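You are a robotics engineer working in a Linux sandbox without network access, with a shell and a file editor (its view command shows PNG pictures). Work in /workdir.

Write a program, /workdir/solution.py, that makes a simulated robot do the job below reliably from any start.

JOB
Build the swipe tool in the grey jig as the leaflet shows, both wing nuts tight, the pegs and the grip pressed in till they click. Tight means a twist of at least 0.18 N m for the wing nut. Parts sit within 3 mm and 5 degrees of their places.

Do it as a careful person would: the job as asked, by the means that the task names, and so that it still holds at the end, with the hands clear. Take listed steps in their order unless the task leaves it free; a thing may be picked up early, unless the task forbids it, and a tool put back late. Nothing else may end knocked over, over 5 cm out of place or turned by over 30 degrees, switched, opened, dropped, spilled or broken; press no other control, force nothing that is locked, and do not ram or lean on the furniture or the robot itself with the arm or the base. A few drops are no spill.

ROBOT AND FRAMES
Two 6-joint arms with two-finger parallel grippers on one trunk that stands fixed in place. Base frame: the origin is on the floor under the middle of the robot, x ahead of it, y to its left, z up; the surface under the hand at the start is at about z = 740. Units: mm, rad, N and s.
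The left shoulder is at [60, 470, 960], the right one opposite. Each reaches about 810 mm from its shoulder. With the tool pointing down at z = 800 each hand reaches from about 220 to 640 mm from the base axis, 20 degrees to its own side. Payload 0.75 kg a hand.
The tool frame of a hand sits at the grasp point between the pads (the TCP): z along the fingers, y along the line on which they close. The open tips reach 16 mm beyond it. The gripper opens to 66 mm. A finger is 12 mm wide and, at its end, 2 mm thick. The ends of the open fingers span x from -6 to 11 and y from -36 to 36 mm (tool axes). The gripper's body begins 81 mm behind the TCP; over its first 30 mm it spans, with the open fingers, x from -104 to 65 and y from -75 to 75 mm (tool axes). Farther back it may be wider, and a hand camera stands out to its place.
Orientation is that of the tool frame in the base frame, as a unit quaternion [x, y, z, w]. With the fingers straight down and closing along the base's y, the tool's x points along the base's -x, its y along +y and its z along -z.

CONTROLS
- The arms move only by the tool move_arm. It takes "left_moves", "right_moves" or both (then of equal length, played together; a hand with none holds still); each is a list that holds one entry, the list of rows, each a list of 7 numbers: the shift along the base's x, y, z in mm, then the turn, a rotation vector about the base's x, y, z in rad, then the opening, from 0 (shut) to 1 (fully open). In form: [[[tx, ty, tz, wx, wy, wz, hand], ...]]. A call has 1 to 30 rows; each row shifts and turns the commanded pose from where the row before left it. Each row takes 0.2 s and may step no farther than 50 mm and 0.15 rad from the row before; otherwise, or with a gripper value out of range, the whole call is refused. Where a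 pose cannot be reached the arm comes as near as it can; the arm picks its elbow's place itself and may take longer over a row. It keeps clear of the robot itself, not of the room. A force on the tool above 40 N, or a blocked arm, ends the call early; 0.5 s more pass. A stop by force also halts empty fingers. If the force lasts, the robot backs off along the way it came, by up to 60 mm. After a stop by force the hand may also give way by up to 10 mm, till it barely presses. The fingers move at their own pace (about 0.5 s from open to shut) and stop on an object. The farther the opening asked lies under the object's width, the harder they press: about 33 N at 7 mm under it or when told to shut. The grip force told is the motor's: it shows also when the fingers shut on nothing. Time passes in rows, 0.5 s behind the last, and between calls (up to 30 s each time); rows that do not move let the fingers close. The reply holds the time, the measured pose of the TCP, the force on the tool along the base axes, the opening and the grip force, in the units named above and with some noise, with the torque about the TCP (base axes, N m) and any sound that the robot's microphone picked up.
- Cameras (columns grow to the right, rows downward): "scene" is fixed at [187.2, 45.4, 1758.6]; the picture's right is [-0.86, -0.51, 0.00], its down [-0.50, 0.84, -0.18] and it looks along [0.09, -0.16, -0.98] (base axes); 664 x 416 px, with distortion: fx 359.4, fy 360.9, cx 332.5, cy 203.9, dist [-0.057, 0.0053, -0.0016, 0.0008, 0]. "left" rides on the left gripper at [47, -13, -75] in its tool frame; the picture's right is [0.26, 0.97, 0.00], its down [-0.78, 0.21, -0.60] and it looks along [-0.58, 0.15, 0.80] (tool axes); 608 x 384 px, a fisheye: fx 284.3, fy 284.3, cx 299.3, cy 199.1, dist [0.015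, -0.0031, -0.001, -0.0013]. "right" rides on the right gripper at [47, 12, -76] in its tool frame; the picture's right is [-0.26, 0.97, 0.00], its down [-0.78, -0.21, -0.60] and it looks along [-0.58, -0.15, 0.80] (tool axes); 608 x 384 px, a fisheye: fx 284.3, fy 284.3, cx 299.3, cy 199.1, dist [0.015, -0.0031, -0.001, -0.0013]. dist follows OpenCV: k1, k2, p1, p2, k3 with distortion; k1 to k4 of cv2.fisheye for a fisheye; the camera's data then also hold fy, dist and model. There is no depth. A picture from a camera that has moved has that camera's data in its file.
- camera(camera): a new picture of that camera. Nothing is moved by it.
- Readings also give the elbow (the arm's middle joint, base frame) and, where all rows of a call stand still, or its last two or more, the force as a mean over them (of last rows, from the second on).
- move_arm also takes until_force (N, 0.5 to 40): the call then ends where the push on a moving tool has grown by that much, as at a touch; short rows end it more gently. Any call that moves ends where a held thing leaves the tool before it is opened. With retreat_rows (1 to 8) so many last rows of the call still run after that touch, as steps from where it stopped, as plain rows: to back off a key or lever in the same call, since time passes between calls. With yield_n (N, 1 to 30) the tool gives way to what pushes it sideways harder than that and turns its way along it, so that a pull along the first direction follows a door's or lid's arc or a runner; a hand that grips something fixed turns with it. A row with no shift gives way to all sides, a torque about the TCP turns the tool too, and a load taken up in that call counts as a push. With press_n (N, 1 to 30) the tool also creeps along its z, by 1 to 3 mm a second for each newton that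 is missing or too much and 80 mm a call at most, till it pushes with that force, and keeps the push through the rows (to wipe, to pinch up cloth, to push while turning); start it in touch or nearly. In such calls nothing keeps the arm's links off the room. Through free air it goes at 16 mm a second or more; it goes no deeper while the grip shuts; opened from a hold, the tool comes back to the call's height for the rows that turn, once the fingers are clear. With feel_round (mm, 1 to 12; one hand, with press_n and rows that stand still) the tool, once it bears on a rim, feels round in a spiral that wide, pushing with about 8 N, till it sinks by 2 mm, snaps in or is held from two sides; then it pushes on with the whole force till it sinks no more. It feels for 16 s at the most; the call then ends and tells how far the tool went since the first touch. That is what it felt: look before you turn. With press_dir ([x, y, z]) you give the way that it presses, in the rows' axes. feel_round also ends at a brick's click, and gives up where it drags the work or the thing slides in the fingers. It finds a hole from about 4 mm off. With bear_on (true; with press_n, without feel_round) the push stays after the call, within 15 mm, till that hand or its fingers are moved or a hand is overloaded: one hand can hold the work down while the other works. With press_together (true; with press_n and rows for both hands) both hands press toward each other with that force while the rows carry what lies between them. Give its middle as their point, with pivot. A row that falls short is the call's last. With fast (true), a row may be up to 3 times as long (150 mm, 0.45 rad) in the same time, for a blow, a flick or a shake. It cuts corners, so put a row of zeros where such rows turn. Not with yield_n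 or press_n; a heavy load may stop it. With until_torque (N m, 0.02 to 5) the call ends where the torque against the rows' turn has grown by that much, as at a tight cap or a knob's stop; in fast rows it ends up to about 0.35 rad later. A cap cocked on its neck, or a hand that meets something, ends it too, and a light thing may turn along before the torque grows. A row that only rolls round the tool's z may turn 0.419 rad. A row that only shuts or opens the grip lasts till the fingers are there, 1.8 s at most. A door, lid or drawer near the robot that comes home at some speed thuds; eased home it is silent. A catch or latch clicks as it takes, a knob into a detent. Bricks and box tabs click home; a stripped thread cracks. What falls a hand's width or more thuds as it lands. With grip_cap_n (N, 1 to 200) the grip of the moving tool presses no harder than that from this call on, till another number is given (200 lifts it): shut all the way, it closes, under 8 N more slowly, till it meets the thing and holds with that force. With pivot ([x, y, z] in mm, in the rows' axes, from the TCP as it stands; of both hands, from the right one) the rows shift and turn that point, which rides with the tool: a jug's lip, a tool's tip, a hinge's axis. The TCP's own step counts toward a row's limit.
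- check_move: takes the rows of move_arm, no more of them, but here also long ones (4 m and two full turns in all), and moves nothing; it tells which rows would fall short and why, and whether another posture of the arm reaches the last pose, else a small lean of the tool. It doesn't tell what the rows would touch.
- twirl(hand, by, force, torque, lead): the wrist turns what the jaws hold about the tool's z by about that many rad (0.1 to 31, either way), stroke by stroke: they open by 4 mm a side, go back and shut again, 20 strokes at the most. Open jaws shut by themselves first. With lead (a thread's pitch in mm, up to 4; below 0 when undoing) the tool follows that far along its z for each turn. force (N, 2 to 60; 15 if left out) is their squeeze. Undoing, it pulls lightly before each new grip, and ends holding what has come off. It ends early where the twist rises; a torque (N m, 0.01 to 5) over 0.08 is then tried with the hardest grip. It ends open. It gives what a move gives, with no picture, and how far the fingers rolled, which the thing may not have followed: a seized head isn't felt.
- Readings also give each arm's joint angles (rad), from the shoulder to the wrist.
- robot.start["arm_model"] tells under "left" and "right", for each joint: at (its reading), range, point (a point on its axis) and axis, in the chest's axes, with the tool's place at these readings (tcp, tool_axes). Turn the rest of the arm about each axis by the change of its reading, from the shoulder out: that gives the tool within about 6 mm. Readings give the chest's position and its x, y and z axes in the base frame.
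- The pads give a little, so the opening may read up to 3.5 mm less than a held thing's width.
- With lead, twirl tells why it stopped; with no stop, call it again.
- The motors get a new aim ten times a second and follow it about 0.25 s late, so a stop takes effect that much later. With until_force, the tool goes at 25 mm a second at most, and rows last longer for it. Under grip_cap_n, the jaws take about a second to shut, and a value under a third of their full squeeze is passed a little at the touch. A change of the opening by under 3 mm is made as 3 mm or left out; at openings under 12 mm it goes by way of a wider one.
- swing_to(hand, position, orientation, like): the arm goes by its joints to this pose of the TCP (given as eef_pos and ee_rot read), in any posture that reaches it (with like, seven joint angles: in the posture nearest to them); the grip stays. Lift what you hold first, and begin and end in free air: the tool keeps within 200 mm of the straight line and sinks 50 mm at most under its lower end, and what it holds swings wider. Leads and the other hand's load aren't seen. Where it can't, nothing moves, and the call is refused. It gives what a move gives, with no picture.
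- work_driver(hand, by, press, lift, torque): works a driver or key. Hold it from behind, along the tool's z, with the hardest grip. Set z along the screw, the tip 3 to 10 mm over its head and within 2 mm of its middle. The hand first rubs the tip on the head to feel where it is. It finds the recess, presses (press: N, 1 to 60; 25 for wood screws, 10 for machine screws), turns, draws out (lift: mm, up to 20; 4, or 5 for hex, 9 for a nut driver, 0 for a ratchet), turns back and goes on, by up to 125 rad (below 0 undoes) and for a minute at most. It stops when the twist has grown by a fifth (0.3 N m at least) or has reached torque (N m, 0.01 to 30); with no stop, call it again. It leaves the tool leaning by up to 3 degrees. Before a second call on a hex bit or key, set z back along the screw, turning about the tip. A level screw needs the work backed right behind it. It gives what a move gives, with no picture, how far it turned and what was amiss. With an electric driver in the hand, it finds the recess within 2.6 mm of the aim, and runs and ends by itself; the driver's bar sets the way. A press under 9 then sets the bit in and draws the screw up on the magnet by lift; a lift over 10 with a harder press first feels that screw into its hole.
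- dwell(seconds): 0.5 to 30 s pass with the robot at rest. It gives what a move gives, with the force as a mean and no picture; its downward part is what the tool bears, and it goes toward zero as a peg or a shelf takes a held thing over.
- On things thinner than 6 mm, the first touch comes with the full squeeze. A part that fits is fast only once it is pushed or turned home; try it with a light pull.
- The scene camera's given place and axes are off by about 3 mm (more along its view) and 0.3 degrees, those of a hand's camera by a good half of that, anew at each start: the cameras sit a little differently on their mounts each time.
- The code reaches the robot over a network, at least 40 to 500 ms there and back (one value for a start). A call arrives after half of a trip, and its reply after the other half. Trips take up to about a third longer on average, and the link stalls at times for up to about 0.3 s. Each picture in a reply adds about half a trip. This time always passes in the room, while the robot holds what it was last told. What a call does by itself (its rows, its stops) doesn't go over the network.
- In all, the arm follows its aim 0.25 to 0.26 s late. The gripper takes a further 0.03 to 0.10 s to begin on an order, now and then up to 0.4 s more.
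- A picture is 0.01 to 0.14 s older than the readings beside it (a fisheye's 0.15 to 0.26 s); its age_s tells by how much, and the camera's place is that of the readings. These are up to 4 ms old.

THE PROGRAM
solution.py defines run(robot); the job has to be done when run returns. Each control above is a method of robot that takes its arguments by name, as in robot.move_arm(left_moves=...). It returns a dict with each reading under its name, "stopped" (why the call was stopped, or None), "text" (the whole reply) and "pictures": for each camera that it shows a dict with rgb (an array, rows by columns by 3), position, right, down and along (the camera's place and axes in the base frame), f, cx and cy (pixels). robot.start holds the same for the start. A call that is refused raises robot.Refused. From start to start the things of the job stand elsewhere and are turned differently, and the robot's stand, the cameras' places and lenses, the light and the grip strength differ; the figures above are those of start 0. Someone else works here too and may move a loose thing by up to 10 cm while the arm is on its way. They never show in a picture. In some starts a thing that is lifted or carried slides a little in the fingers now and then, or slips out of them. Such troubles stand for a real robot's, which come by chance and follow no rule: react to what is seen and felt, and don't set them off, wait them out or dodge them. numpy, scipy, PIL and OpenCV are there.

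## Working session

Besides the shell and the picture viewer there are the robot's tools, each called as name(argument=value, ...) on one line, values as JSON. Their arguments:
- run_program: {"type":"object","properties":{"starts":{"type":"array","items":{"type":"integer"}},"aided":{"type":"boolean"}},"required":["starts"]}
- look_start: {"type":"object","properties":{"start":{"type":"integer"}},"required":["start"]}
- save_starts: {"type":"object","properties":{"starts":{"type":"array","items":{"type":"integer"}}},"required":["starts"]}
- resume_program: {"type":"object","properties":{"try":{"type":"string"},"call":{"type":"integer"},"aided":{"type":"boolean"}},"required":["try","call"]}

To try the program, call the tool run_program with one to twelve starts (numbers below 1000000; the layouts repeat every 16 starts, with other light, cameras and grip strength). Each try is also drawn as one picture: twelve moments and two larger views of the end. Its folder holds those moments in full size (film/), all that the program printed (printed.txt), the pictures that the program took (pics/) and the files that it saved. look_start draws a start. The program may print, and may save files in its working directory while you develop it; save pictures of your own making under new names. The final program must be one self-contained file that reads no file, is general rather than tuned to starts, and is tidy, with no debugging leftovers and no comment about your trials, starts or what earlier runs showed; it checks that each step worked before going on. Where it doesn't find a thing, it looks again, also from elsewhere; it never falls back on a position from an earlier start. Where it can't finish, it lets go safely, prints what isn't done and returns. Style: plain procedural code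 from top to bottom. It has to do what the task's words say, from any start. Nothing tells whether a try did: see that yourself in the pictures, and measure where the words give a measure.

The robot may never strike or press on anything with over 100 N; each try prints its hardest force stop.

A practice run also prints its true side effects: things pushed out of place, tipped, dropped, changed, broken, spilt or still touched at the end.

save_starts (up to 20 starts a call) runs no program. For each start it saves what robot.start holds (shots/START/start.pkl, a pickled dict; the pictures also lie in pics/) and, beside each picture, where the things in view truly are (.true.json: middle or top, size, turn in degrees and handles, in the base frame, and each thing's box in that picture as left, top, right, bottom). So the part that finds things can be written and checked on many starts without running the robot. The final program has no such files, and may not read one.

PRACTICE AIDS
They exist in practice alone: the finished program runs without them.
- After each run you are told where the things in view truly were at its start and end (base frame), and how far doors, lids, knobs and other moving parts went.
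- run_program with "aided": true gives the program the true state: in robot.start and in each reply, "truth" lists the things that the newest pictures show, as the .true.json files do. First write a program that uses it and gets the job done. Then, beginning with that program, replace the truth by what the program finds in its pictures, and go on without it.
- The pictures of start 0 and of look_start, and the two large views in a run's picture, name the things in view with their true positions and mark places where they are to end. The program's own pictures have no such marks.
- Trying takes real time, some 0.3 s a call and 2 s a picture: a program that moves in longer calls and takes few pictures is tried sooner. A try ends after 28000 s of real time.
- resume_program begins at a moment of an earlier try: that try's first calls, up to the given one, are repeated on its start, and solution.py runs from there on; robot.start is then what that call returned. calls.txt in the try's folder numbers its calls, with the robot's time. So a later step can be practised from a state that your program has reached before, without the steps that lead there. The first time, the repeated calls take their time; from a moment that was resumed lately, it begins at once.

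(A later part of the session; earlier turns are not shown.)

```bash
cd /workdir/dev && cat src/60_grasp.py src/61_seats.py src/62_stock.py src/64_locate.py
```

```text
# ---------------------------------------------------------------- ways to hold each kind of part

def grasp_at(point, heading, lean, depth=4.2):
    """Tool pose, in a part's frame, that has the point between the pads, so deep behind their tips."""
    R = facing(heading, lean)
    return pose(R, point - R @ (FINGERTIP - depth * Z))


def reaching(point, heading, lean, below):
    """Such a grasp whose lowest corner reaches so far below the point."""
    return grasp_at(point, heading, lean, (below - 5 * abs(np.sin(np.radians(lean)))) / np.cos(np.radians(lean)))


def make_grasps(rows):
    """Rows of tool pose, width between the pads, and cost."""
    poses, widths, costs = map(np.array, zip(*rows))
    return Record(poses=poses, widths=widths, costs=costs)


def strip_grasps(shape, heft):
    """By the long edges; off the middle the weight twists the grip, and on a flat top little edge is left."""
    (x, _, z), (half, _, _) = shape.boxes[0]
    return make_grasps((reaching((x, y, z), heading, lean, z + under), 2 * half + 1.8,
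                        heft * abs(y) + (under < 0) * 8 / z + abs(lean) / 100)
                       for y in (0, -12, 12, -26, 26, -38, 38) for heading in (90, -90) for lean in range(-45, 56, 5)
                       for under in (4.5, -0.4))


def all_round(point, width):
    """Grasps that close along one line, from every side round it."""
    return [(grasp_at(point, heading, lean), width, 0) for heading in (0, 180) for lean in range(-180, 180, 5)]


def grip_grasps():
    """By the flanks from above or below, or by the top and between the pins where it lies on a flank."""
    return make_grasps((shift(0, 0, 7) @ spin(X, roll) @ reaching((x, 0, 0), heading, lean, below), 14 if roll % 180 else 26,
                        abs(x) / 10 + abs(lean) / 50 + (5 - below) / 3)
                       for roll in (0, 90, 180, 270) for x in ([0] if roll else (0, -20, 20, -34, 34))
                       for heading in (0, 180) for lean in range(-50, 51, 10) for below in (4, 1.5))


def make_kind(name, shape, stands_out, levels, rests, lies=(), twins=(np.eye(4),), grasps=None, force=200, tips=(),
              middle=None):
    """Stands_out: a measure that is high on it in pictures. Levels: heights at which its outline is sought.
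    Rests: how it lies on a flat top, the handiest way first; tips: slants from which it falls back to that.
    Lies: how else it may be found. Twins: turns that leave it looking the same."""
    points = np.vstack(shape.solids)
    seen = shape.edges[:, :3]
    middle = (seen.min(0) + seen.max(0)) / 2 if middle is None else np.array(middle)
    levers = np.sqrt((np.cross((seen - middle)[:, None], np.eye(3)) ** 2).sum(2).mean(0))
    return Record(name=name, shape=shape, stands_out=stands_out, levels=levels, grasps=grasps, force=force, points=points,
                  middle=middle, levers=levers, long=np.ptp(seen, axis=0).max() > 60, along=np.eye(3)[levers.argmin()],
                  rests=rests, tips=[np.eye(4), *tips],
                  lies=np.array([*rests, *lies]) @ shift(*-middle),
                  twins=shift(*middle) @ np.array(twins) @ shift(*-middle))


def plain(kind, T):
    """The twin of a pose that is most like the kind's resting poses."""
    twins = T @ kind.twins
    return twins[np.argmax(2 * twins[:, 2, 2] - twins[:, 2, 0])]


def spins(step, axis=Z):
    return np.array([spin(axis, degrees) for degrees in range(0, 360, step)])


def tinted(hue, tolerance, reach, darkest=0.2, brightest=3):
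    """A measure of how much of a colour lies round each point of a picture."""
    def measure(colours):
        level = colours.mean(-1)
        off = np.linalg.norm(colours / (3 * level[..., None] + 1e-6) - np.divide(hue, sum(hue)), axis=-1)
        return blur(np.float32(np.exp(-0.5 * (off / tolerance) ** 2) * (level > darkest) * (level < brightest)), reach)
    return measure


def relief(colours):
    """Brightness of small uncoloured spots against their surroundings."""
    light = (100 * np.log(colours.mean(-1).clip(0.08, 2)) + 180).clip(0, 255).astype(np.uint8)
    return (np.float32(light) - cv2.medianBlur(light, 25)).clip(-25, 25) * tinted((1, 1, 1), 0.06, 0.3)(colours)


def glinting(colours):
    return blur(abs(relief(colours)), 4.5)


def light_in_shade(colours):
    return blur(relief(colours).clip(0), 3) * blur(-relief(colours).clip(None, 0), 6)


UPRIGHT, LYING = np.eye(4), spin(Y, 90)
LEAFLET_KIND = make_kind("leaflet", LEAFLET, tinted((1, 1, 1), 0.05, 10), [7], [spin(Y, 36)])
LEAFLET_KIND.lies = np.array([shift(0, 0, -7) @ spin(Y, 36)])
BLOCK_KIND = make_kind("parts block", BLOCK, tinted((1, 0.8, 0.55), 0.05, 25), [14], [UPRIGHT])
SHEET_KIND = make_kind("sheet", SHEET, tinted((1, 0.33, 0.6), 0.1, 8), [7, 21], [UPRIGHT], [], spins(180, X),
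                       strip_grasps(SHEET, 0.08), 10)
RUBBER_KIND = make_kind("rubber strip", RUBBER, tinted((1, 1, 1), 0.06, 4, 0, 0.36), [7, 21], [UPRIGHT], [], spins(180, X),
                        strip_grasps(RUBBER, 0.05), 15)
BAR_KIND = make_kind("clamp bar", BAR, tinted((1, 1, 1), 0.07, 4, 0.36), [7, 28], [UPRIGHT], [], spins(180, X),
                     strip_grasps(BAR, 0.25))
NUT_KIND = make_kind("wing nut", NUT, glinting, [7, 14, 21, 28], [UPRIGHT, LYING], [spin(Y, 65), spin(Y, 115)], spins(180),
                     make_grasps(all_round((0, 0, 13), 32)), 20, [spin(Y, tip) for tip in (-20, 20, -34, 34)])
PEG_KIND = make_kind("peg", PEG, light_in_shade, [7, 14, 21, 28], [LYING], [spin(Y, tip) for tip in (0, 70, 110, 180)], spins(2),
                     make_grasps(all_round((0, 0, 14), 14)), middle=(0, 0, 11))
GRIP_KIND = make_kind("grip", GRIP, tinted((0.33, 1, 1), 0.09, 6, 0.15), [14, 28], [UPRIGHT],
                      [spin(X, tip) for tip in (-35, 35, -90, 90, 180)], spins(180), grip_grasps(),
                      tips=[spin(axis, tip * way) for axis, tip in ((X, 34), (X, 56), (Y, 80)) for way in (-1, 1)],
                      middle=(0, 0, 7))
# ---------------------------------------------------------------- the leaflet's steps

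def make_seat(name, kind, place, entry, release, turns, joints=((0, 0, 0),), snaps=False):
    """Place: in the paddle's frame. Entry, release: heights at which the part first touches, and is let go.
    Turns: ways round that it may go in. Joints: points of the part that have to match the paddle."""
    return Record(name=name, kind=kind, place=shift(*place), entry=entry, release=release, joints=joints, snaps=snaps,
                  goals=shift(*place[:2], release) @ turns)


HOLES = ((0, -STUD, 0), (0, STUD, 0))
SEATS = [make_seat("sheet", SHEET_KIND, (0, 0, 0), STUD_TOP, 8, np.array([spin(Y, -tip) for tip in (0, 3, 6)]), (*HOLES, (30, 0, 0))),
         make_seat("rubber strip", RUBBER_KIND, (0, 0, 2), STUD_TOP, 10, spins(180), HOLES),
         make_seat("clamp bar", BAR_KIND, (0, 0, 5), STUD_TOP, 13, spins(180), HOLES),
         make_seat("first wing nut", NUT_KIND, (0, -STUD, 11), STUD_TOP, 18, spins(10)),
         make_seat("second wing nut", NUT_KIND, (0, STUD, 11), STUD_TOP, 18, spins(10)),
         make_seat("first peg", PEG_KIND, (0, -PEG_HOLE, 0), 7.6, 2, spins(10), snaps=True),
         make_seat("second peg", PEG_KIND, (0, PEG_HOLE, 0), 7.6, 2, spins(10), snaps=True),
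         make_seat("grip", GRIP_KIND, (np.mean(GRIP_HOLES), 0, 0), 8, 2, spins(180), ((-32, 0, 0), (32, 0, 0)), True)]


def joints(part, seat):
    return apply(inv(paddle_pose()) @ where(part), seat.joints)


def height(part, seat):
    return joints(part, seat)[:, 2].max()


def engaged(part, seat):
    """Whether the part is on its studs or in its holes, if not yet home."""
    off = np.linalg.norm((joints(part, seat)[:, None] - apply(seat.place, seat.joints))[..., :2], axis=-1)
    return off.min(1).max() < 6 and height(part, seat) < seat.release + 3.5 and where(part)[2, 2] > 0.9
# ---------------------------------------------------------------- finding the things on the table

GROUND, SCALE = np.array([(-260, -520), (330, 520)]), 1.25


def overhead(level):
    """The survey's views merged as seen from above, so high over the table: edge field and colours."""
    if level in world.layers:
        return world.layers[level]
    points = grid(*(jig_pose()[:2, 3] + GROUND), TABLE + level, SCALE)
    total, weights = np.zeros(points.shape[:2] + (5,), np.float32), np.full(points.shape[:2] + (1,), 1e-4, np.float32)
    for view in world.views:
        eye = view.pose[:3, 3]
        near = np.ix_(abs(points[:, 0, 1] - eye[1]) < 260, abs(points[0, :, 0] - eye[0]) < 260)
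        colours, valid = plan_view(view, points[near])
        for thing in world.furniture:
            if thing.shape is LEAFLET:
                valid[valid] = ~hidden(points[near][valid], eye, LEAFLET, thing.pose, 0)
        if valid.sum() > 500:
            weight = np.float32(valid * unit(eye - points[near])[..., 2] ** 6)[..., None]
            total[near] += weight * np.dstack([edge_field(colours, valid, 0.01), balanced(colours, valid)])
            weights[near] += weight
    world.layers[level] = Record(points=points, field=total[..., :2] / (weights + 0.02), colours=total[..., 2:] / weights)
    return world.layers[level]


def outline_stencil(kind, T):
    """Edge field of the kind as seen from above, for correlating."""
    E = kind.shape.edges[outlining(kind.shape.edges, apply(inv(T), 1e4 * Z))]
    cells, (u, v, _) = apply(T, E[:, :3])[:, :2] / SCALE, (E[:, 3:6] @ T[:3, :3].T).T
    half = int(abs(cells).max()) + 1
    stencil = np.zeros((2 * half + 1, 2 * half + 1, 2), np.float32)
    np.add.at(stencil, tuple((cells[:, ::-1].round().astype(int) + half).T), np.c_[v * v - u * u, -2 * u * v])
    return stencil / len(E)


def likely_places(kind, count):
    """Where the merged views look most like the kind: poses of its middle, and their scores."""
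    step = np.degrees((4 if kind.long else 2) / kind.levers.max())
    headings = np.arange(-25, 25, step) if kind is LEAFLET_KIND else np.arange(0, 180 if kind.long else 360, step)
    best, merit = np.zeros(overhead(7).field.shape), 0
    for level in kind.levels:
        layer = overhead(level)
        weight = np.float32(kind.stands_out(layer.colours) * allowed(kind, layer.points))
        field = cv2.split(ridges(layer.field, 1.5 if kind.long else 0.7))
        for T in kind.lies[:len(kind.rests)]:
            for heading in headings:
                stencil = cv2.split(outline_stencil(kind, spin(Z, heading) @ T))
                score = weight * sum(cv2.filter2D(a, -1, b) for a, b in zip(field, stencil))
                best[score > merit], merit = (level, heading), np.maximum(merit, score)
    if not kind.long:
        merit -= np.maximum(*[cv2.morphologyEx(merit, cv2.MORPH_OPEN, np.ones(size)) for size in ((1, 45), (45, 1))])
    places = []
    for _ in range(count):
        cell = np.unravel_index(merit.argmax(), merit.shape)
        places.append((shift(*layer.points[cell][:2], TABLE + best[cell][0]) @ spin(Z, best[cell][1]), merit[cell]))
        merit[np.linalg.norm(layer.points - layer.points[cell], axis=-1) < 16] = -1
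    return places


def allowed(kind, points):
    """Where the middle of such a thing can be: the leaflet behind the jig, the block beside it, a part on something."""
    if kind is LEAFLET_KIND:
        return apply(inv(jig_pose()), points)[..., 0] > 40
    if kind.grasps is None:
        return distance(points * (1, 1, 0) + TABLE * Z, fixtures()) > 30
    room = distance(points, obstacles())
    return room > -3 if kind.long else (room > 2) & (room < 12)


def best_views(point, count):
    """The survey's nearest and steepest views of a point."""
    def shows(view):
        uv = pixels(view, point)
        return in_frame(view, uv, 25) and free_pixels(view)[int(uv[1]), int(uv[0])]

    views = sorted(world.views, key=lambda view: np.linalg.norm((view.pose[:3, 3] - point) * (1, 1, 0.6)))
    views = list(filter(shows, views))[:count]
    for view in views:
        view.covers = covers(view)
    return views


def spread_of(kind, reach, turning):
    return np.diag(np.r_[reach, reach, reach, np.minimum(turning, reach / kind.levers)])


def resting(kind, point):
    """Odds for poses of a small part near the point: it rests on something, but neither in it nor on the leaflet."""
    things = [(shape, T) for shape, T in obstacles() if shape is not kind.shape and distance(point, [(shape, T)]) < 40]
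    leaflet = [(shape, T) for shape, T in things if shape is LEAFLET]
    points = kind.shape.edges[::len(kind.shape.edges) // 40, :3]

    def odds(poses):
        placed = points @ poses[..., :3, :3].swapaxes(-1, -2) + poses[..., None, :3, 3]
        room = np.maximum(distance(placed, things), -10 * (points[:, 2] > -0.5)).min(-1)  # a pin may be in a hole
        misfit = (abs(room - 0.4) - 1.8).clip(0)
        return np.exp(-(misfit / 3) ** 2) * (distance(placed.mean(-2), leaflet) > 12)
    return odds if kind.grasps and not kind.long else lambda poses: 1


def seek(kind, place, views, count=12000):
    """Best fit of the kind, however it lies, with its middle near the place."""
    turns, spread = spins(15), spread_of(kind, 3.5, 0.17)
    if kind is LEAFLET_KIND:
        turns, spread = np.array([shift(0, y, 0) for y in range(-200, 201, 10)]), spread * (1, 2, 1, 0.3, 0.3, 1)
    elif kind.long:
        slides = range(-21, 22, 7) if kind.grasps else [0]
        turns = np.vstack([spins(180) @ shift(*kind.along * slide) for slide in slides])
    return search(views, kind.shape, (place @ turns[:, None] @ kind.lies).reshape(-1, 4, 4), spread, count,
                  resting(kind, place[:3, 3]))


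def find(kind):
    """What may be things of the kind in the survey's views, the likeliest first."""
    leads = []
    for place, score in likely_places(kind, 4 if kind.long else 14):
        views = best_views(place[:3, 3], 8 if kind.long else 4)
        if views:
            found = seek(kind, place, views, 6000)
            leads.append(Record(kind=kind, shape=kind.shape, pose=plain(kind, found.pose), merit=found.merit,
                                rank=found.merit * max(score, 0) ** 0.4, holder=None, seat=None, fast=False))
    return sorted(leads, key=lambda lead: -(lead.merit if kind.long else lead.rank))
SURE = 1.4


def pinpoint(kind, guess, views):
    """Best fit of the kind at the guess, or lying any other way close by; a belief over 1 means that it is there."""
    best = search(views, kind.shape, guess[None], spread_of(kind, 1.5, 0.1), 2000, resting(kind, guess[:3, 3]))
    for _ in range(2):
        place = shift(*apply(best.pose, kind.middle)) @ spin(Z, bearing(best.pose[:, 0]))
        best = max(best, seek(kind, place, views), key=lambda found: found.merit)
    best.belief = min(best.match / 0.12, best.merit / np.sqrt(1.2 * len(views)), (best.share / 0.53) ** 2)
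    best.belief *= 0.8 ** sum(np.linalg.norm(apply(best.pose, kind.middle) - point) < 10 for point in world.blanks)
    return best


def locate(part, arm=None):
    """Takes close-ups of where the part is thought to be, more of them in doubt; tells whether it is there."""
    kind, part.seen_by = part.kind, arm or nearest_arm(middle(part))
    views, best = [], Record(pose=part.pose)
    for yaws in ((0, -65, 65), (125, 30, -125)):
        views += close_ups(part.seen_by, apply(best.pose, kind.middle), 150 if kind.long else 115, yaws)
        if not views:
            return False
        best = pinpoint(kind, best.pose, views)
        report_locate(part, best, views)  # DBG
        if not 0.75 < best.belief < SURE:
            break
    if best.belief > 1:
        part.pose, part.belief = plain(kind, best.pose), best.belief
    return best.belief > 1


def gather(kind):
    """Adds what is missing of a kind to the stock, where the survey shows it and close-ups bear it out."""
    def is_new(lead):
        return all(np.linalg.norm(middle(lead) - middle(part)) > 12 for part in world.parts)

    missing, found = sum(seat.kind is kind for seat in SEATS) - sum(part.kind is kind for part in world.parts), []
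    for lead in find(kind)[:3 + 2 * missing]:
        if sum(part.belief > SURE for part in found) < missing and is_new(lead) and locate(lead) and is_new(lead):
            found.append(lead)
            world.parts.append(lead)
    found.sort(key=lambda part: -part.belief)
    world.parts = [part for part in world.parts if part not in found[missing:]]
    return found[:missing]


def take_stock():
    """Surveys the table and finds the leaflet, the block, the parts, and the rest that the strips lie on."""
    survey(apply(jig_pose(), (-30, 0, 0)), 140, 3)
    world.furniture = [lead for lead in find(LEAFLET_KIND)[:1] if lead.merit > 3.5] or world.furniture
    world.layers = {}
    world.furniture += [lead for lead in find(BLOCK_KIND)[:1] if lead.merit > 4]
    strips = [part for kind in (SHEET_KIND, RUBBER_KIND, BAR_KIND) for part in gather(kind) if part.pose[2, 3] > TABLE + 15]
    if strips:
        centre = np.mean([middle(part) for part in strips], 0)
        T = shift(*centre[:2], TABLE) @ spin(Z, bearing(strips[0].pose[:, 1]))
        found = fit(best_views(centre, 8), REST, T, doubt(T, 5, 0.3, 0.2, 1))
        world.furniture.append(Record(shape=REST, pose=found.pose, holder=None))
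    for kind in (GRIP_KIND, NUT_KIND, PEG_KIND):
        gather(kind)


def hunt(kind, last_seen=None):
    """Looks for a missing part with new pictures: round where it was last seen, then all over the table."""
    everywhere = apply(jig_pose(), (-30, 0, 0)) + world.dice.uniform(-40, 40, 3)
    for area in [(last_seen, 85, 1), (everywhere, 120, 4)][last_seen is None:]:
        world.views = []
        survey(*area)
        for part in gather(kind):
            return part
    world.blanks = []
    raise Failed(f"a {kind.name} is nowhere to be seen")


def confirm(part):
    """The part, located anew wherever it has got to."""
    if locate(part):
        return part
    world.parts.remove(part)
    return hunt(part.kind, middle(part))
```

```bash
cd /workdir/dev && cat src/65_plan.py src/70_carry.py src/75_insert.py
```

```text
# ---------------------------------------------------------------- planning a part's way to its seat

def hold_costs(arm, part, places, grasps, room, graze=0.0):
    """Cost of holding the part at each place by each grasp, with the fingers shut on it, and opened by so much room."""
    tools = places[:, None] @ grasps.poses
    openings = np.tile(np.minimum(grasps.widths[:, None] + (0, room), FULL_OPEN), (len(places), 1))
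    comfort = ease(arm, tools.reshape(-1, 4, 4), openings, obstacles(part)).reshape(tools.shape[:2])
    cost = 3 / (1 + comfort.clip(0)) - 2 * comfort.clip(None, 0) + 3 * abs(tools[..., 2, 1])
    cost += 4 * (1 + tools[..., 2, 2]) ** 2
    for T in world.misses:
        cost += 4 * np.exp(-(((tools - T) * (2, 2, 2, 0.07)) ** 2).sum((2, 3)))
    return np.where(comfort > -graze, cost, np.inf)


def either_hand(part, *question):
    return np.array([hold_costs(arm, part, *question) for arm in world.arms])


def best_few(grasps, costs, count):
    """The grasps of least cost for either hand, and those costs."""
    few = costs.min((0, 1)).argsort()[:np.clip((costs.min((0, 1)) < 100).sum(), 1, count)]
    return Record(poses=grasps.poses[few], widths=grasps.widths[few]), costs[..., few]


def grounded(kind, T):
    """An attitude as a pose that has the kind's middle over the origin, and its lowest point at zero."""
    return shift(*-apply(T, kind.middle)[:2], -apply(T, kind.points)[:, 2].min()) @ T


def staging_spots(part, attitude):
    """Free spots to lay the part down between two grasps: on the jig, or on the table round it."""
    spots = [(x, y, PLATE_TOP) for x in (-70, -100) for y in (-62, 62)] + [(x, y, JIG_FOOT) for x in (-120, -40) for y in (-170, 170)]
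    if np.ptp(part.kind.points[:, 1]) > 100:
        spots.append((-90, 0, 0))
    spots = jig_pose() @ np.array([shift(*spot) @ spin(Z, yaw) for spot in spots for yaw in range(0, 360, 15)])
    places = spots @ grounded(part.kind, attitude)
    points = part.kind.shape.edges[::4, :3] @ places[:, :3, :3].swapaxes(1, 2) + places[:, None, :3, 3]
    room = distance(points + 6 * Z, obstacles(part)).min(1)
    return spots[room >= min(5, room.max())]


def staging_places(part, attitude):
    return staging_spots(part, attitude) @ grounded(part.kind, attitude)


def purchase(part, grasps):
    """For each grasp, how far the widest of what lies between the fingers is well within the pads' outline (0 to 1)."""
    points = np.float32(part.shape.edges[::1 + len(part.shape.edges) // 400, :3])
    x, y, z = np.moveaxis((points - np.float32(grasps[:, None, :3, 3])) @ np.float32(grasps[:, :3, :3]), -1, 0)
    x0, x1 = [np.interp(z, FINGER_SECTIONS[:, 0], FINGER_SECTIONS[:, k]) for k in (1, 2)]
    inside = np.minimum(FINGERTIP[2] - z, np.minimum(x - x0, x1 - x))
    spans = np.array([np.where(inside > margin, y, -99).max(1) - np.where(inside > margin, y, 99).min(1)
                      for margin in (-3, 0, 1.5, 3)]).clip(0)
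    return spans[1:].mean(0) / (spans[0] + 1e-6)


def loose_grasps(part):
    """Grasps from any side and at any depth, which leave it to the part to settle between the pads."""
    points, middle, axes = apply(part.pose, part.kind.points), apply(part.pose, part.kind.middle), part.pose[:3, :3].T
    low, top, rows = points[:, 2].min(), points[:, 2].max(), []
    for skew in range(0, 360, 10):
        heading = bearing(axes[abs(axes[:, 2]).argmin()]) + skew
        along, across = turn(Z, heading).T[:2]
        width, length = 2 * abs((points - middle) @ across).max(), np.ptp(points @ along)
        rows += [(inv(part.pose) @ reaching(middle + side * along, heading, lean, middle[2] - level), width,
                  1.5 + abs(wrap(skew, 90)) / 25 + abs(lean) / 30 + abs(side) / 8 + (level - low) / 5 + 100 * (width > 60))
                 for lean in range(-40, 51, 10) for side in length * np.array([0, -0.2, 0.2, -0.4, 0.4])
                 for level in np.arange(low + 0.8, max(top - 7, low + 1), 3.5) if width < 60 or skew == 0]
    grasps = make_grasps(rows)
    grasps.costs += 15 * (1 - purchase(part, grasps.poses))
    return grasps


def slants(places):
    """Cost of each place's slant, against the most upright one."""
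    slant = np.linalg.norm(places[:, 2, :2], axis=1, keepdims=True)
    return 40 * (slant - slant.min())


def best_place(arm, places):
    """The place that suits the way in which the arm's part now sits in the fingers."""
    grasp = make_grasps([(inv(arm.held.in_hand), arm.width, 0)])
    costs = hold_costs(arm, arm.held, places, grasp, 6, 2) + slants(places)
    if costs.min() == np.inf:
        raise Failed(f"the {arm.held.kind.name} sits badly in the fingers")
    return places[costs.argmin()]


def cheapest(costs, places, grasps, **marks):
    """The move of least cost from a table by arm, place and grasp."""
    a, place, g = np.unravel_index(costs.argmin(), costs.shape)
    return Record(cost=costs.min(), arm=world.arms[a], place=places[place], grasp=grasps.poses[g], width=grasps.widths[g], **marks)


def plan(part, goals):
    """Next move: straight to a goal if one grasp serves for it, else to a place from where one does."""
    kind = part.kind
    start = either_hand(part, part.pose[None], kind.grasps, 10, 1) + kind.grasps.costs
    if kind is NUT_KIND and part.pose[2, 2] < 0.8:
        start += np.inf  # a lying nut rolls between the pads, so it is stood up first
    finish = either_hand(part, goals, kind.grasps, 6) + slants(goals)
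    moves = [cheapest(start + finish, goals, kind.grasps, final=True, loose=False)]
    if moves[0].cost > 5:
        loose = loose_grasps(part)
        takes = [(*best_few(kind.grasps, start, 300), False),
                 (*best_few(loose, either_hand(part, part.pose[None], loose, 6, 4) + loose.costs, 80), True)]
        last, finish = best_few(kind.grasps, finish.min(1, keepdims=True) + kind.grasps.costs, 30)
        for attitude, tips, toll in ((kind.rests[0], kind.tips, 2.5), (part.pose, kind.tips[:1], 7)):
            spots = staging_spots(part, attitude)
            onward = (either_hand(part, spots @ grounded(kind, attitude), last, 10, 1) + finish).min((0, 2)).clip(0, 15)
            for tip in tips:
                places, risk = spots @ grounded(kind, tip @ attitude), angle(tip[:3, 2], Z) / 25
                moves += [cheapest(start + either_hand(part, places, grasps, 10, 2) + onward[:, None] + risk + toll,
                                   places, grasps, final=False, loose=is_loose) for grasps, start, is_loose in takes]
    move = min(moves, key=lambda move: move.cost)
    if move.cost > 100:
        raise Failed(f"no hand can take the {kind.name} where it lies")
    return move
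# ---------------------------------------------------------------- picking up and putting down

HOVER = 16.0


def scatter(T, across, up, tilt, yaw):
    """Spread of a pose as columns of own-frame twists, from its spreads in the base frame (mm, degrees)."""
    return np.kron(np.eye(2), T[:3, :3].T) * np.r_[across, across, up, np.radians([tilt, tilt, yaw])]


def doubt(T, *spreads):
    return scatter(T, *spreads) @ scatter(T, *spreads).T


def back_out(arm, height=35):
    T = tool(arm)
    drive(arm, line(arm, T, shift(*way_out(T) * height) @ T, 12), learn=False)


def refit(view, shape, guess, narrow, wide):
    """Fits a shape in one view: within the narrow spread of the guess, unless it has clearly shifted farther."""
    near = judge([view], shape, fit([view], shape, guess, narrow @ narrow.T))
    far = search([view], shape, guess[None], wide, 6000)
    near.shifted, far.shifted = False, True
    apart = np.subtract(*[pixels(view, apply(found.pose, shape.edges[:, :3])) for found in (near, far)])
    return far if far.merit > 1.2 * near.merit + 0.25 and np.linalg.norm(apart, axis=1).mean() > 3.5 else near


def see_in_hand(arm):
    """Finds how the held part sits in the fingers, from the hand's own picture."""
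    part, view = arm.held, look(arm)
    about_pads = adjoint(inv(part.grasped) @ shift(*PAD))
    wobble, swing = 0.15 if part.kind is NUT_KIND else 0.015, 0.1 if part.kind.long else 0.2
    found = refit(view, part.shape, view.tool @ part.grasped, about_pads * (0.7, 0.5, 0.7, 0.015, 0.04, 0.015),
                  about_pads * (2.5, 0.4, 2.5, wobble, swing, wobble))
    report_hand(part, view, found)  # DBG
    part.in_hand = inv(view.tool) @ found.pose
    if found.shifted:
        part.grasped, part.slid = part.in_hand, True


def grasp(part, move):
    """Closes the fingers on the part, after a last look at it from just above."""
    arm, up = move.arm, way_out(part.pose @ move.grasp)
    world.misses.append(part.pose @ move.grasp)
    set_fingers(arm, move.width + (7 if move.loose else 11))
    travel(arm, shift(*up * (HOVER + 14)) @ part.pose @ move.grasp)
    land(arm, shift(*up * HOVER) @ part.pose @ move.grasp, tolerance=2, tries=2)
    view = look(arm)
    found = refit(view, part.shape, part.pose, scatter(part.pose, 0.8, 0.5, 1, 1.5), scatter(part.pose, 3, 0.3, 0.5, 4))
    report_hover(part, view, found)  # DBG
    if found.match < (0.18 if found.shifted else 0.06):
        world.blanks.append(middle(part))
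        raise Failed(f"the {part.kind.name} is not where it was")
    part.pose = found.pose
    T = part.pose @ move.grasp
    land(arm, shift(*up * HOVER) @ T, tolerance=0.8, tries=4)
    afloat = np.clip(distance(apply(part.pose, part.kind.points), obstacles(part)).min(), 0, 2)
    sink(arm, (tool(arm) - T)[:3, 3] @ up + 1.5 + afloat * (not part.kind.long), 8, up)
    print('   at grasp', gap(tool(arm), T) * [1, 1, 1, 57, 57, 57])  # DBG
    width = set_fingers(arm, 0, part.kind.force, rows=7)
    print('   width', width, 'of', round(move.width, 1))  # DBG
    if width < 1:
        world.blanks.append(middle(part))
    if width < (1 if part.kind is NUT_KIND else 10) or not move.loose and not -4.5 < width - move.width < 2:
        raise Failed(f"the fingers have not got the {part.kind.name} properly")
    world.misses.pop()
    part.grasped, part.holder, arm.held = inv(tool(arm)) @ part.pose, arm, part
    part.grasped[1, 3] = inv(move.grasp)[1, 3]
    part.in_hand, part.slid = part.grasped, False
    part.dangle = move.loose * np.linalg.norm(apply(part.in_hand, part.kind.points) - PAD, axis=1).max() * part.kind.long


def take(part, goals):
    """Picks the part up for its next move towards the goals."""
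    move = plan(part, goals)
    if move.arm is not part.seen_by and locate(part, move.arm):
        move = plan(part, goals)
    report_plan(part, move)  # DBG
    grasp(part, move)
    back_out(move.arm, 35 + part.dangle)
    if not move.loose:
        see_in_hand(move.arm)
    return move


def let_go(arm):
    part = arm.held
    if part:
        part.pose, part.holder, arm.held = plain(part.kind, where(part) if arm.width > 1 else part.pose), None, None
    set_fingers(arm, arm.width + 11)
    back_out(arm)


def put_down(arm, place):
    part = arm.held
    T = place @ inv(part.in_hand)
    travel(arm, raised(T, 30 + part.dangle))
    land(arm, raised(T, 10), tolerance=1.5, tries=3)
    sink(arm, (where(part) - place)[2, 3] - 1)
    feel_down(arm, 12)
    sink(arm, -2)
    print('   put', gap(where(part), place) * [1, 1, 1, 57, 57, 57])  # DBG
    let_go(arm)


def recover():
    """After a mishap: lays down what is still held, and gets the hands open and up."""
    for arm in world.arms:
        part = arm.held
        send(arm, [arm.command] * 4)
        if part and arm.width > 1 and not any(seat.kind is part.kind and engaged(part, seat) for seat in SEATS):
            try:
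                back_out(arm)
                put_down(arm, best_place(arm, staging_places(part, where(part))))
            except Failed:
                let_go(arm)
        elif not arm.parked:
            let_go(arm)
# ---------------------------------------------------------------- getting a part into its seat

NUDGES = ((0, 0), (0, 0), (0.8, 0), (-0.8, 0), (0, 0.7), (0, -0.7), (0, 0), (1.6, 0), (-1.6, 0))


def push(arm, seat):
    """Presses the held part straight down, ever harder, unless it stands on a rim; then takes the load off.
    Tells whether the part has gone into its holes."""
    part, base, fix, heard = arm.held, arm.command, np.zeros(3), ""
    start, pads = where(part)[:3, 3], apply(tool(arm), PAD)
    give = jacobian(arm, pads)[2] / JOINT_STIFFNESS
    for force in range(4, 41, 4):
        heard += send(arm, [nominal_pose(arm, nominal_angles(arm, shift(*fix) @ base) - force * give)] * 2)
        moved, load = where(part)[:3, 3] - start, np.linalg.norm(world.reply[arm.name + "_wrist_force"])
        fix, entered = np.r_[np.clip(fix[:2] - 0.4 * moved[:2], -2, 2), moved[2]], height(part, seat) < seat.entry - 1.5
        report_push(arm, seat, force, heard)  # DBG
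        if force >= 16 and not entered or force >= 28 and "snap" in heard or load > 33:
            break
    central = np.linalg.norm((pads - start)[:2]) < 8
    part.fast = central and height(part, seat) < 1.5
    arm.way = np.zeros(6)
    send(arm, [command_for(arm, arm.reading)] * 2)
    return entered


def line_up(arm, seat, nudge):
    """Brings the held part to just above its seat, on the shoulder's arc through it.
    The nudge counts along and across the camera's view."""
    def over(room):
        return paddle_pose() @ raised(goal, seat.entry + room - seat.release) @ inv(part.in_hand)

    part, goal = arm.held, inv(paddle_pose()) @ best_place(arm, paddle_pose() @ seat.goals)
    travel(arm, over(20))
    see_in_hand(arm)
    tip = apply(part.in_hand, (0, 0, -seat.entry * seat.snaps))
    land(arm, over(6), tip, 1, tries=3)
    see_in_hand(arm)
    if part.slid and not part.kind.long:
        raise Failed(f"the {part.kind.name} has slid in the fingers")
    sight = bearing((where(part) - tool(arm) @ lens_in_hand(arm))[:3, 3])
    arc = jacobian(arm, apply(tool(arm), tip))[:3, 1]
    arc /= -arc[2]
    error = land(arm, shift(*turn(Z, sight) @ (*nudge, 0) - 3.5 * arc) @ over(0), tip, 0.6 if seat.snaps else 0.4, 20, arc)
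    report_over(arm, seat, nudge, error)  # DBG


def slips_on(arm, seat):
    """Lowers the held part down its studs, unless it stands on their tops."""
    part = arm.held
    if not feel_down(arm, height(part, seat) - seat.entry + 3):
        return False
    sink(arm, 2)
    see_in_hand(arm)
    report_over(arm, seat, 'down', 0)  # DBG
    if height(part, seat) > seat.entry - 3:
        return False
    sink(arm, max(height(part, seat) - seat.release, 0) + 1)
    return True


def presses_in(arm, seat):
    feel_down(arm, height(arm.held, seat) - seat.entry + 1.5)
    return height(arm.held, seat) < seat.entry + 1.2 and push(arm, seat)


def insert(arm, seat):
    """Lowers the held part onto its studs or presses it into its holes, and lets go."""
    for nudge in NUDGES:
        line_up(arm, seat, nudge)
        if presses_in(arm, seat) if seat.snaps else slips_on(arm, seat):
            report_over(arm, seat, 'release', 0)  # DBG
            return let_go(arm)
        back_out(arm, 20)
    raise Failed(f"the {seat.name} does not go in")
```

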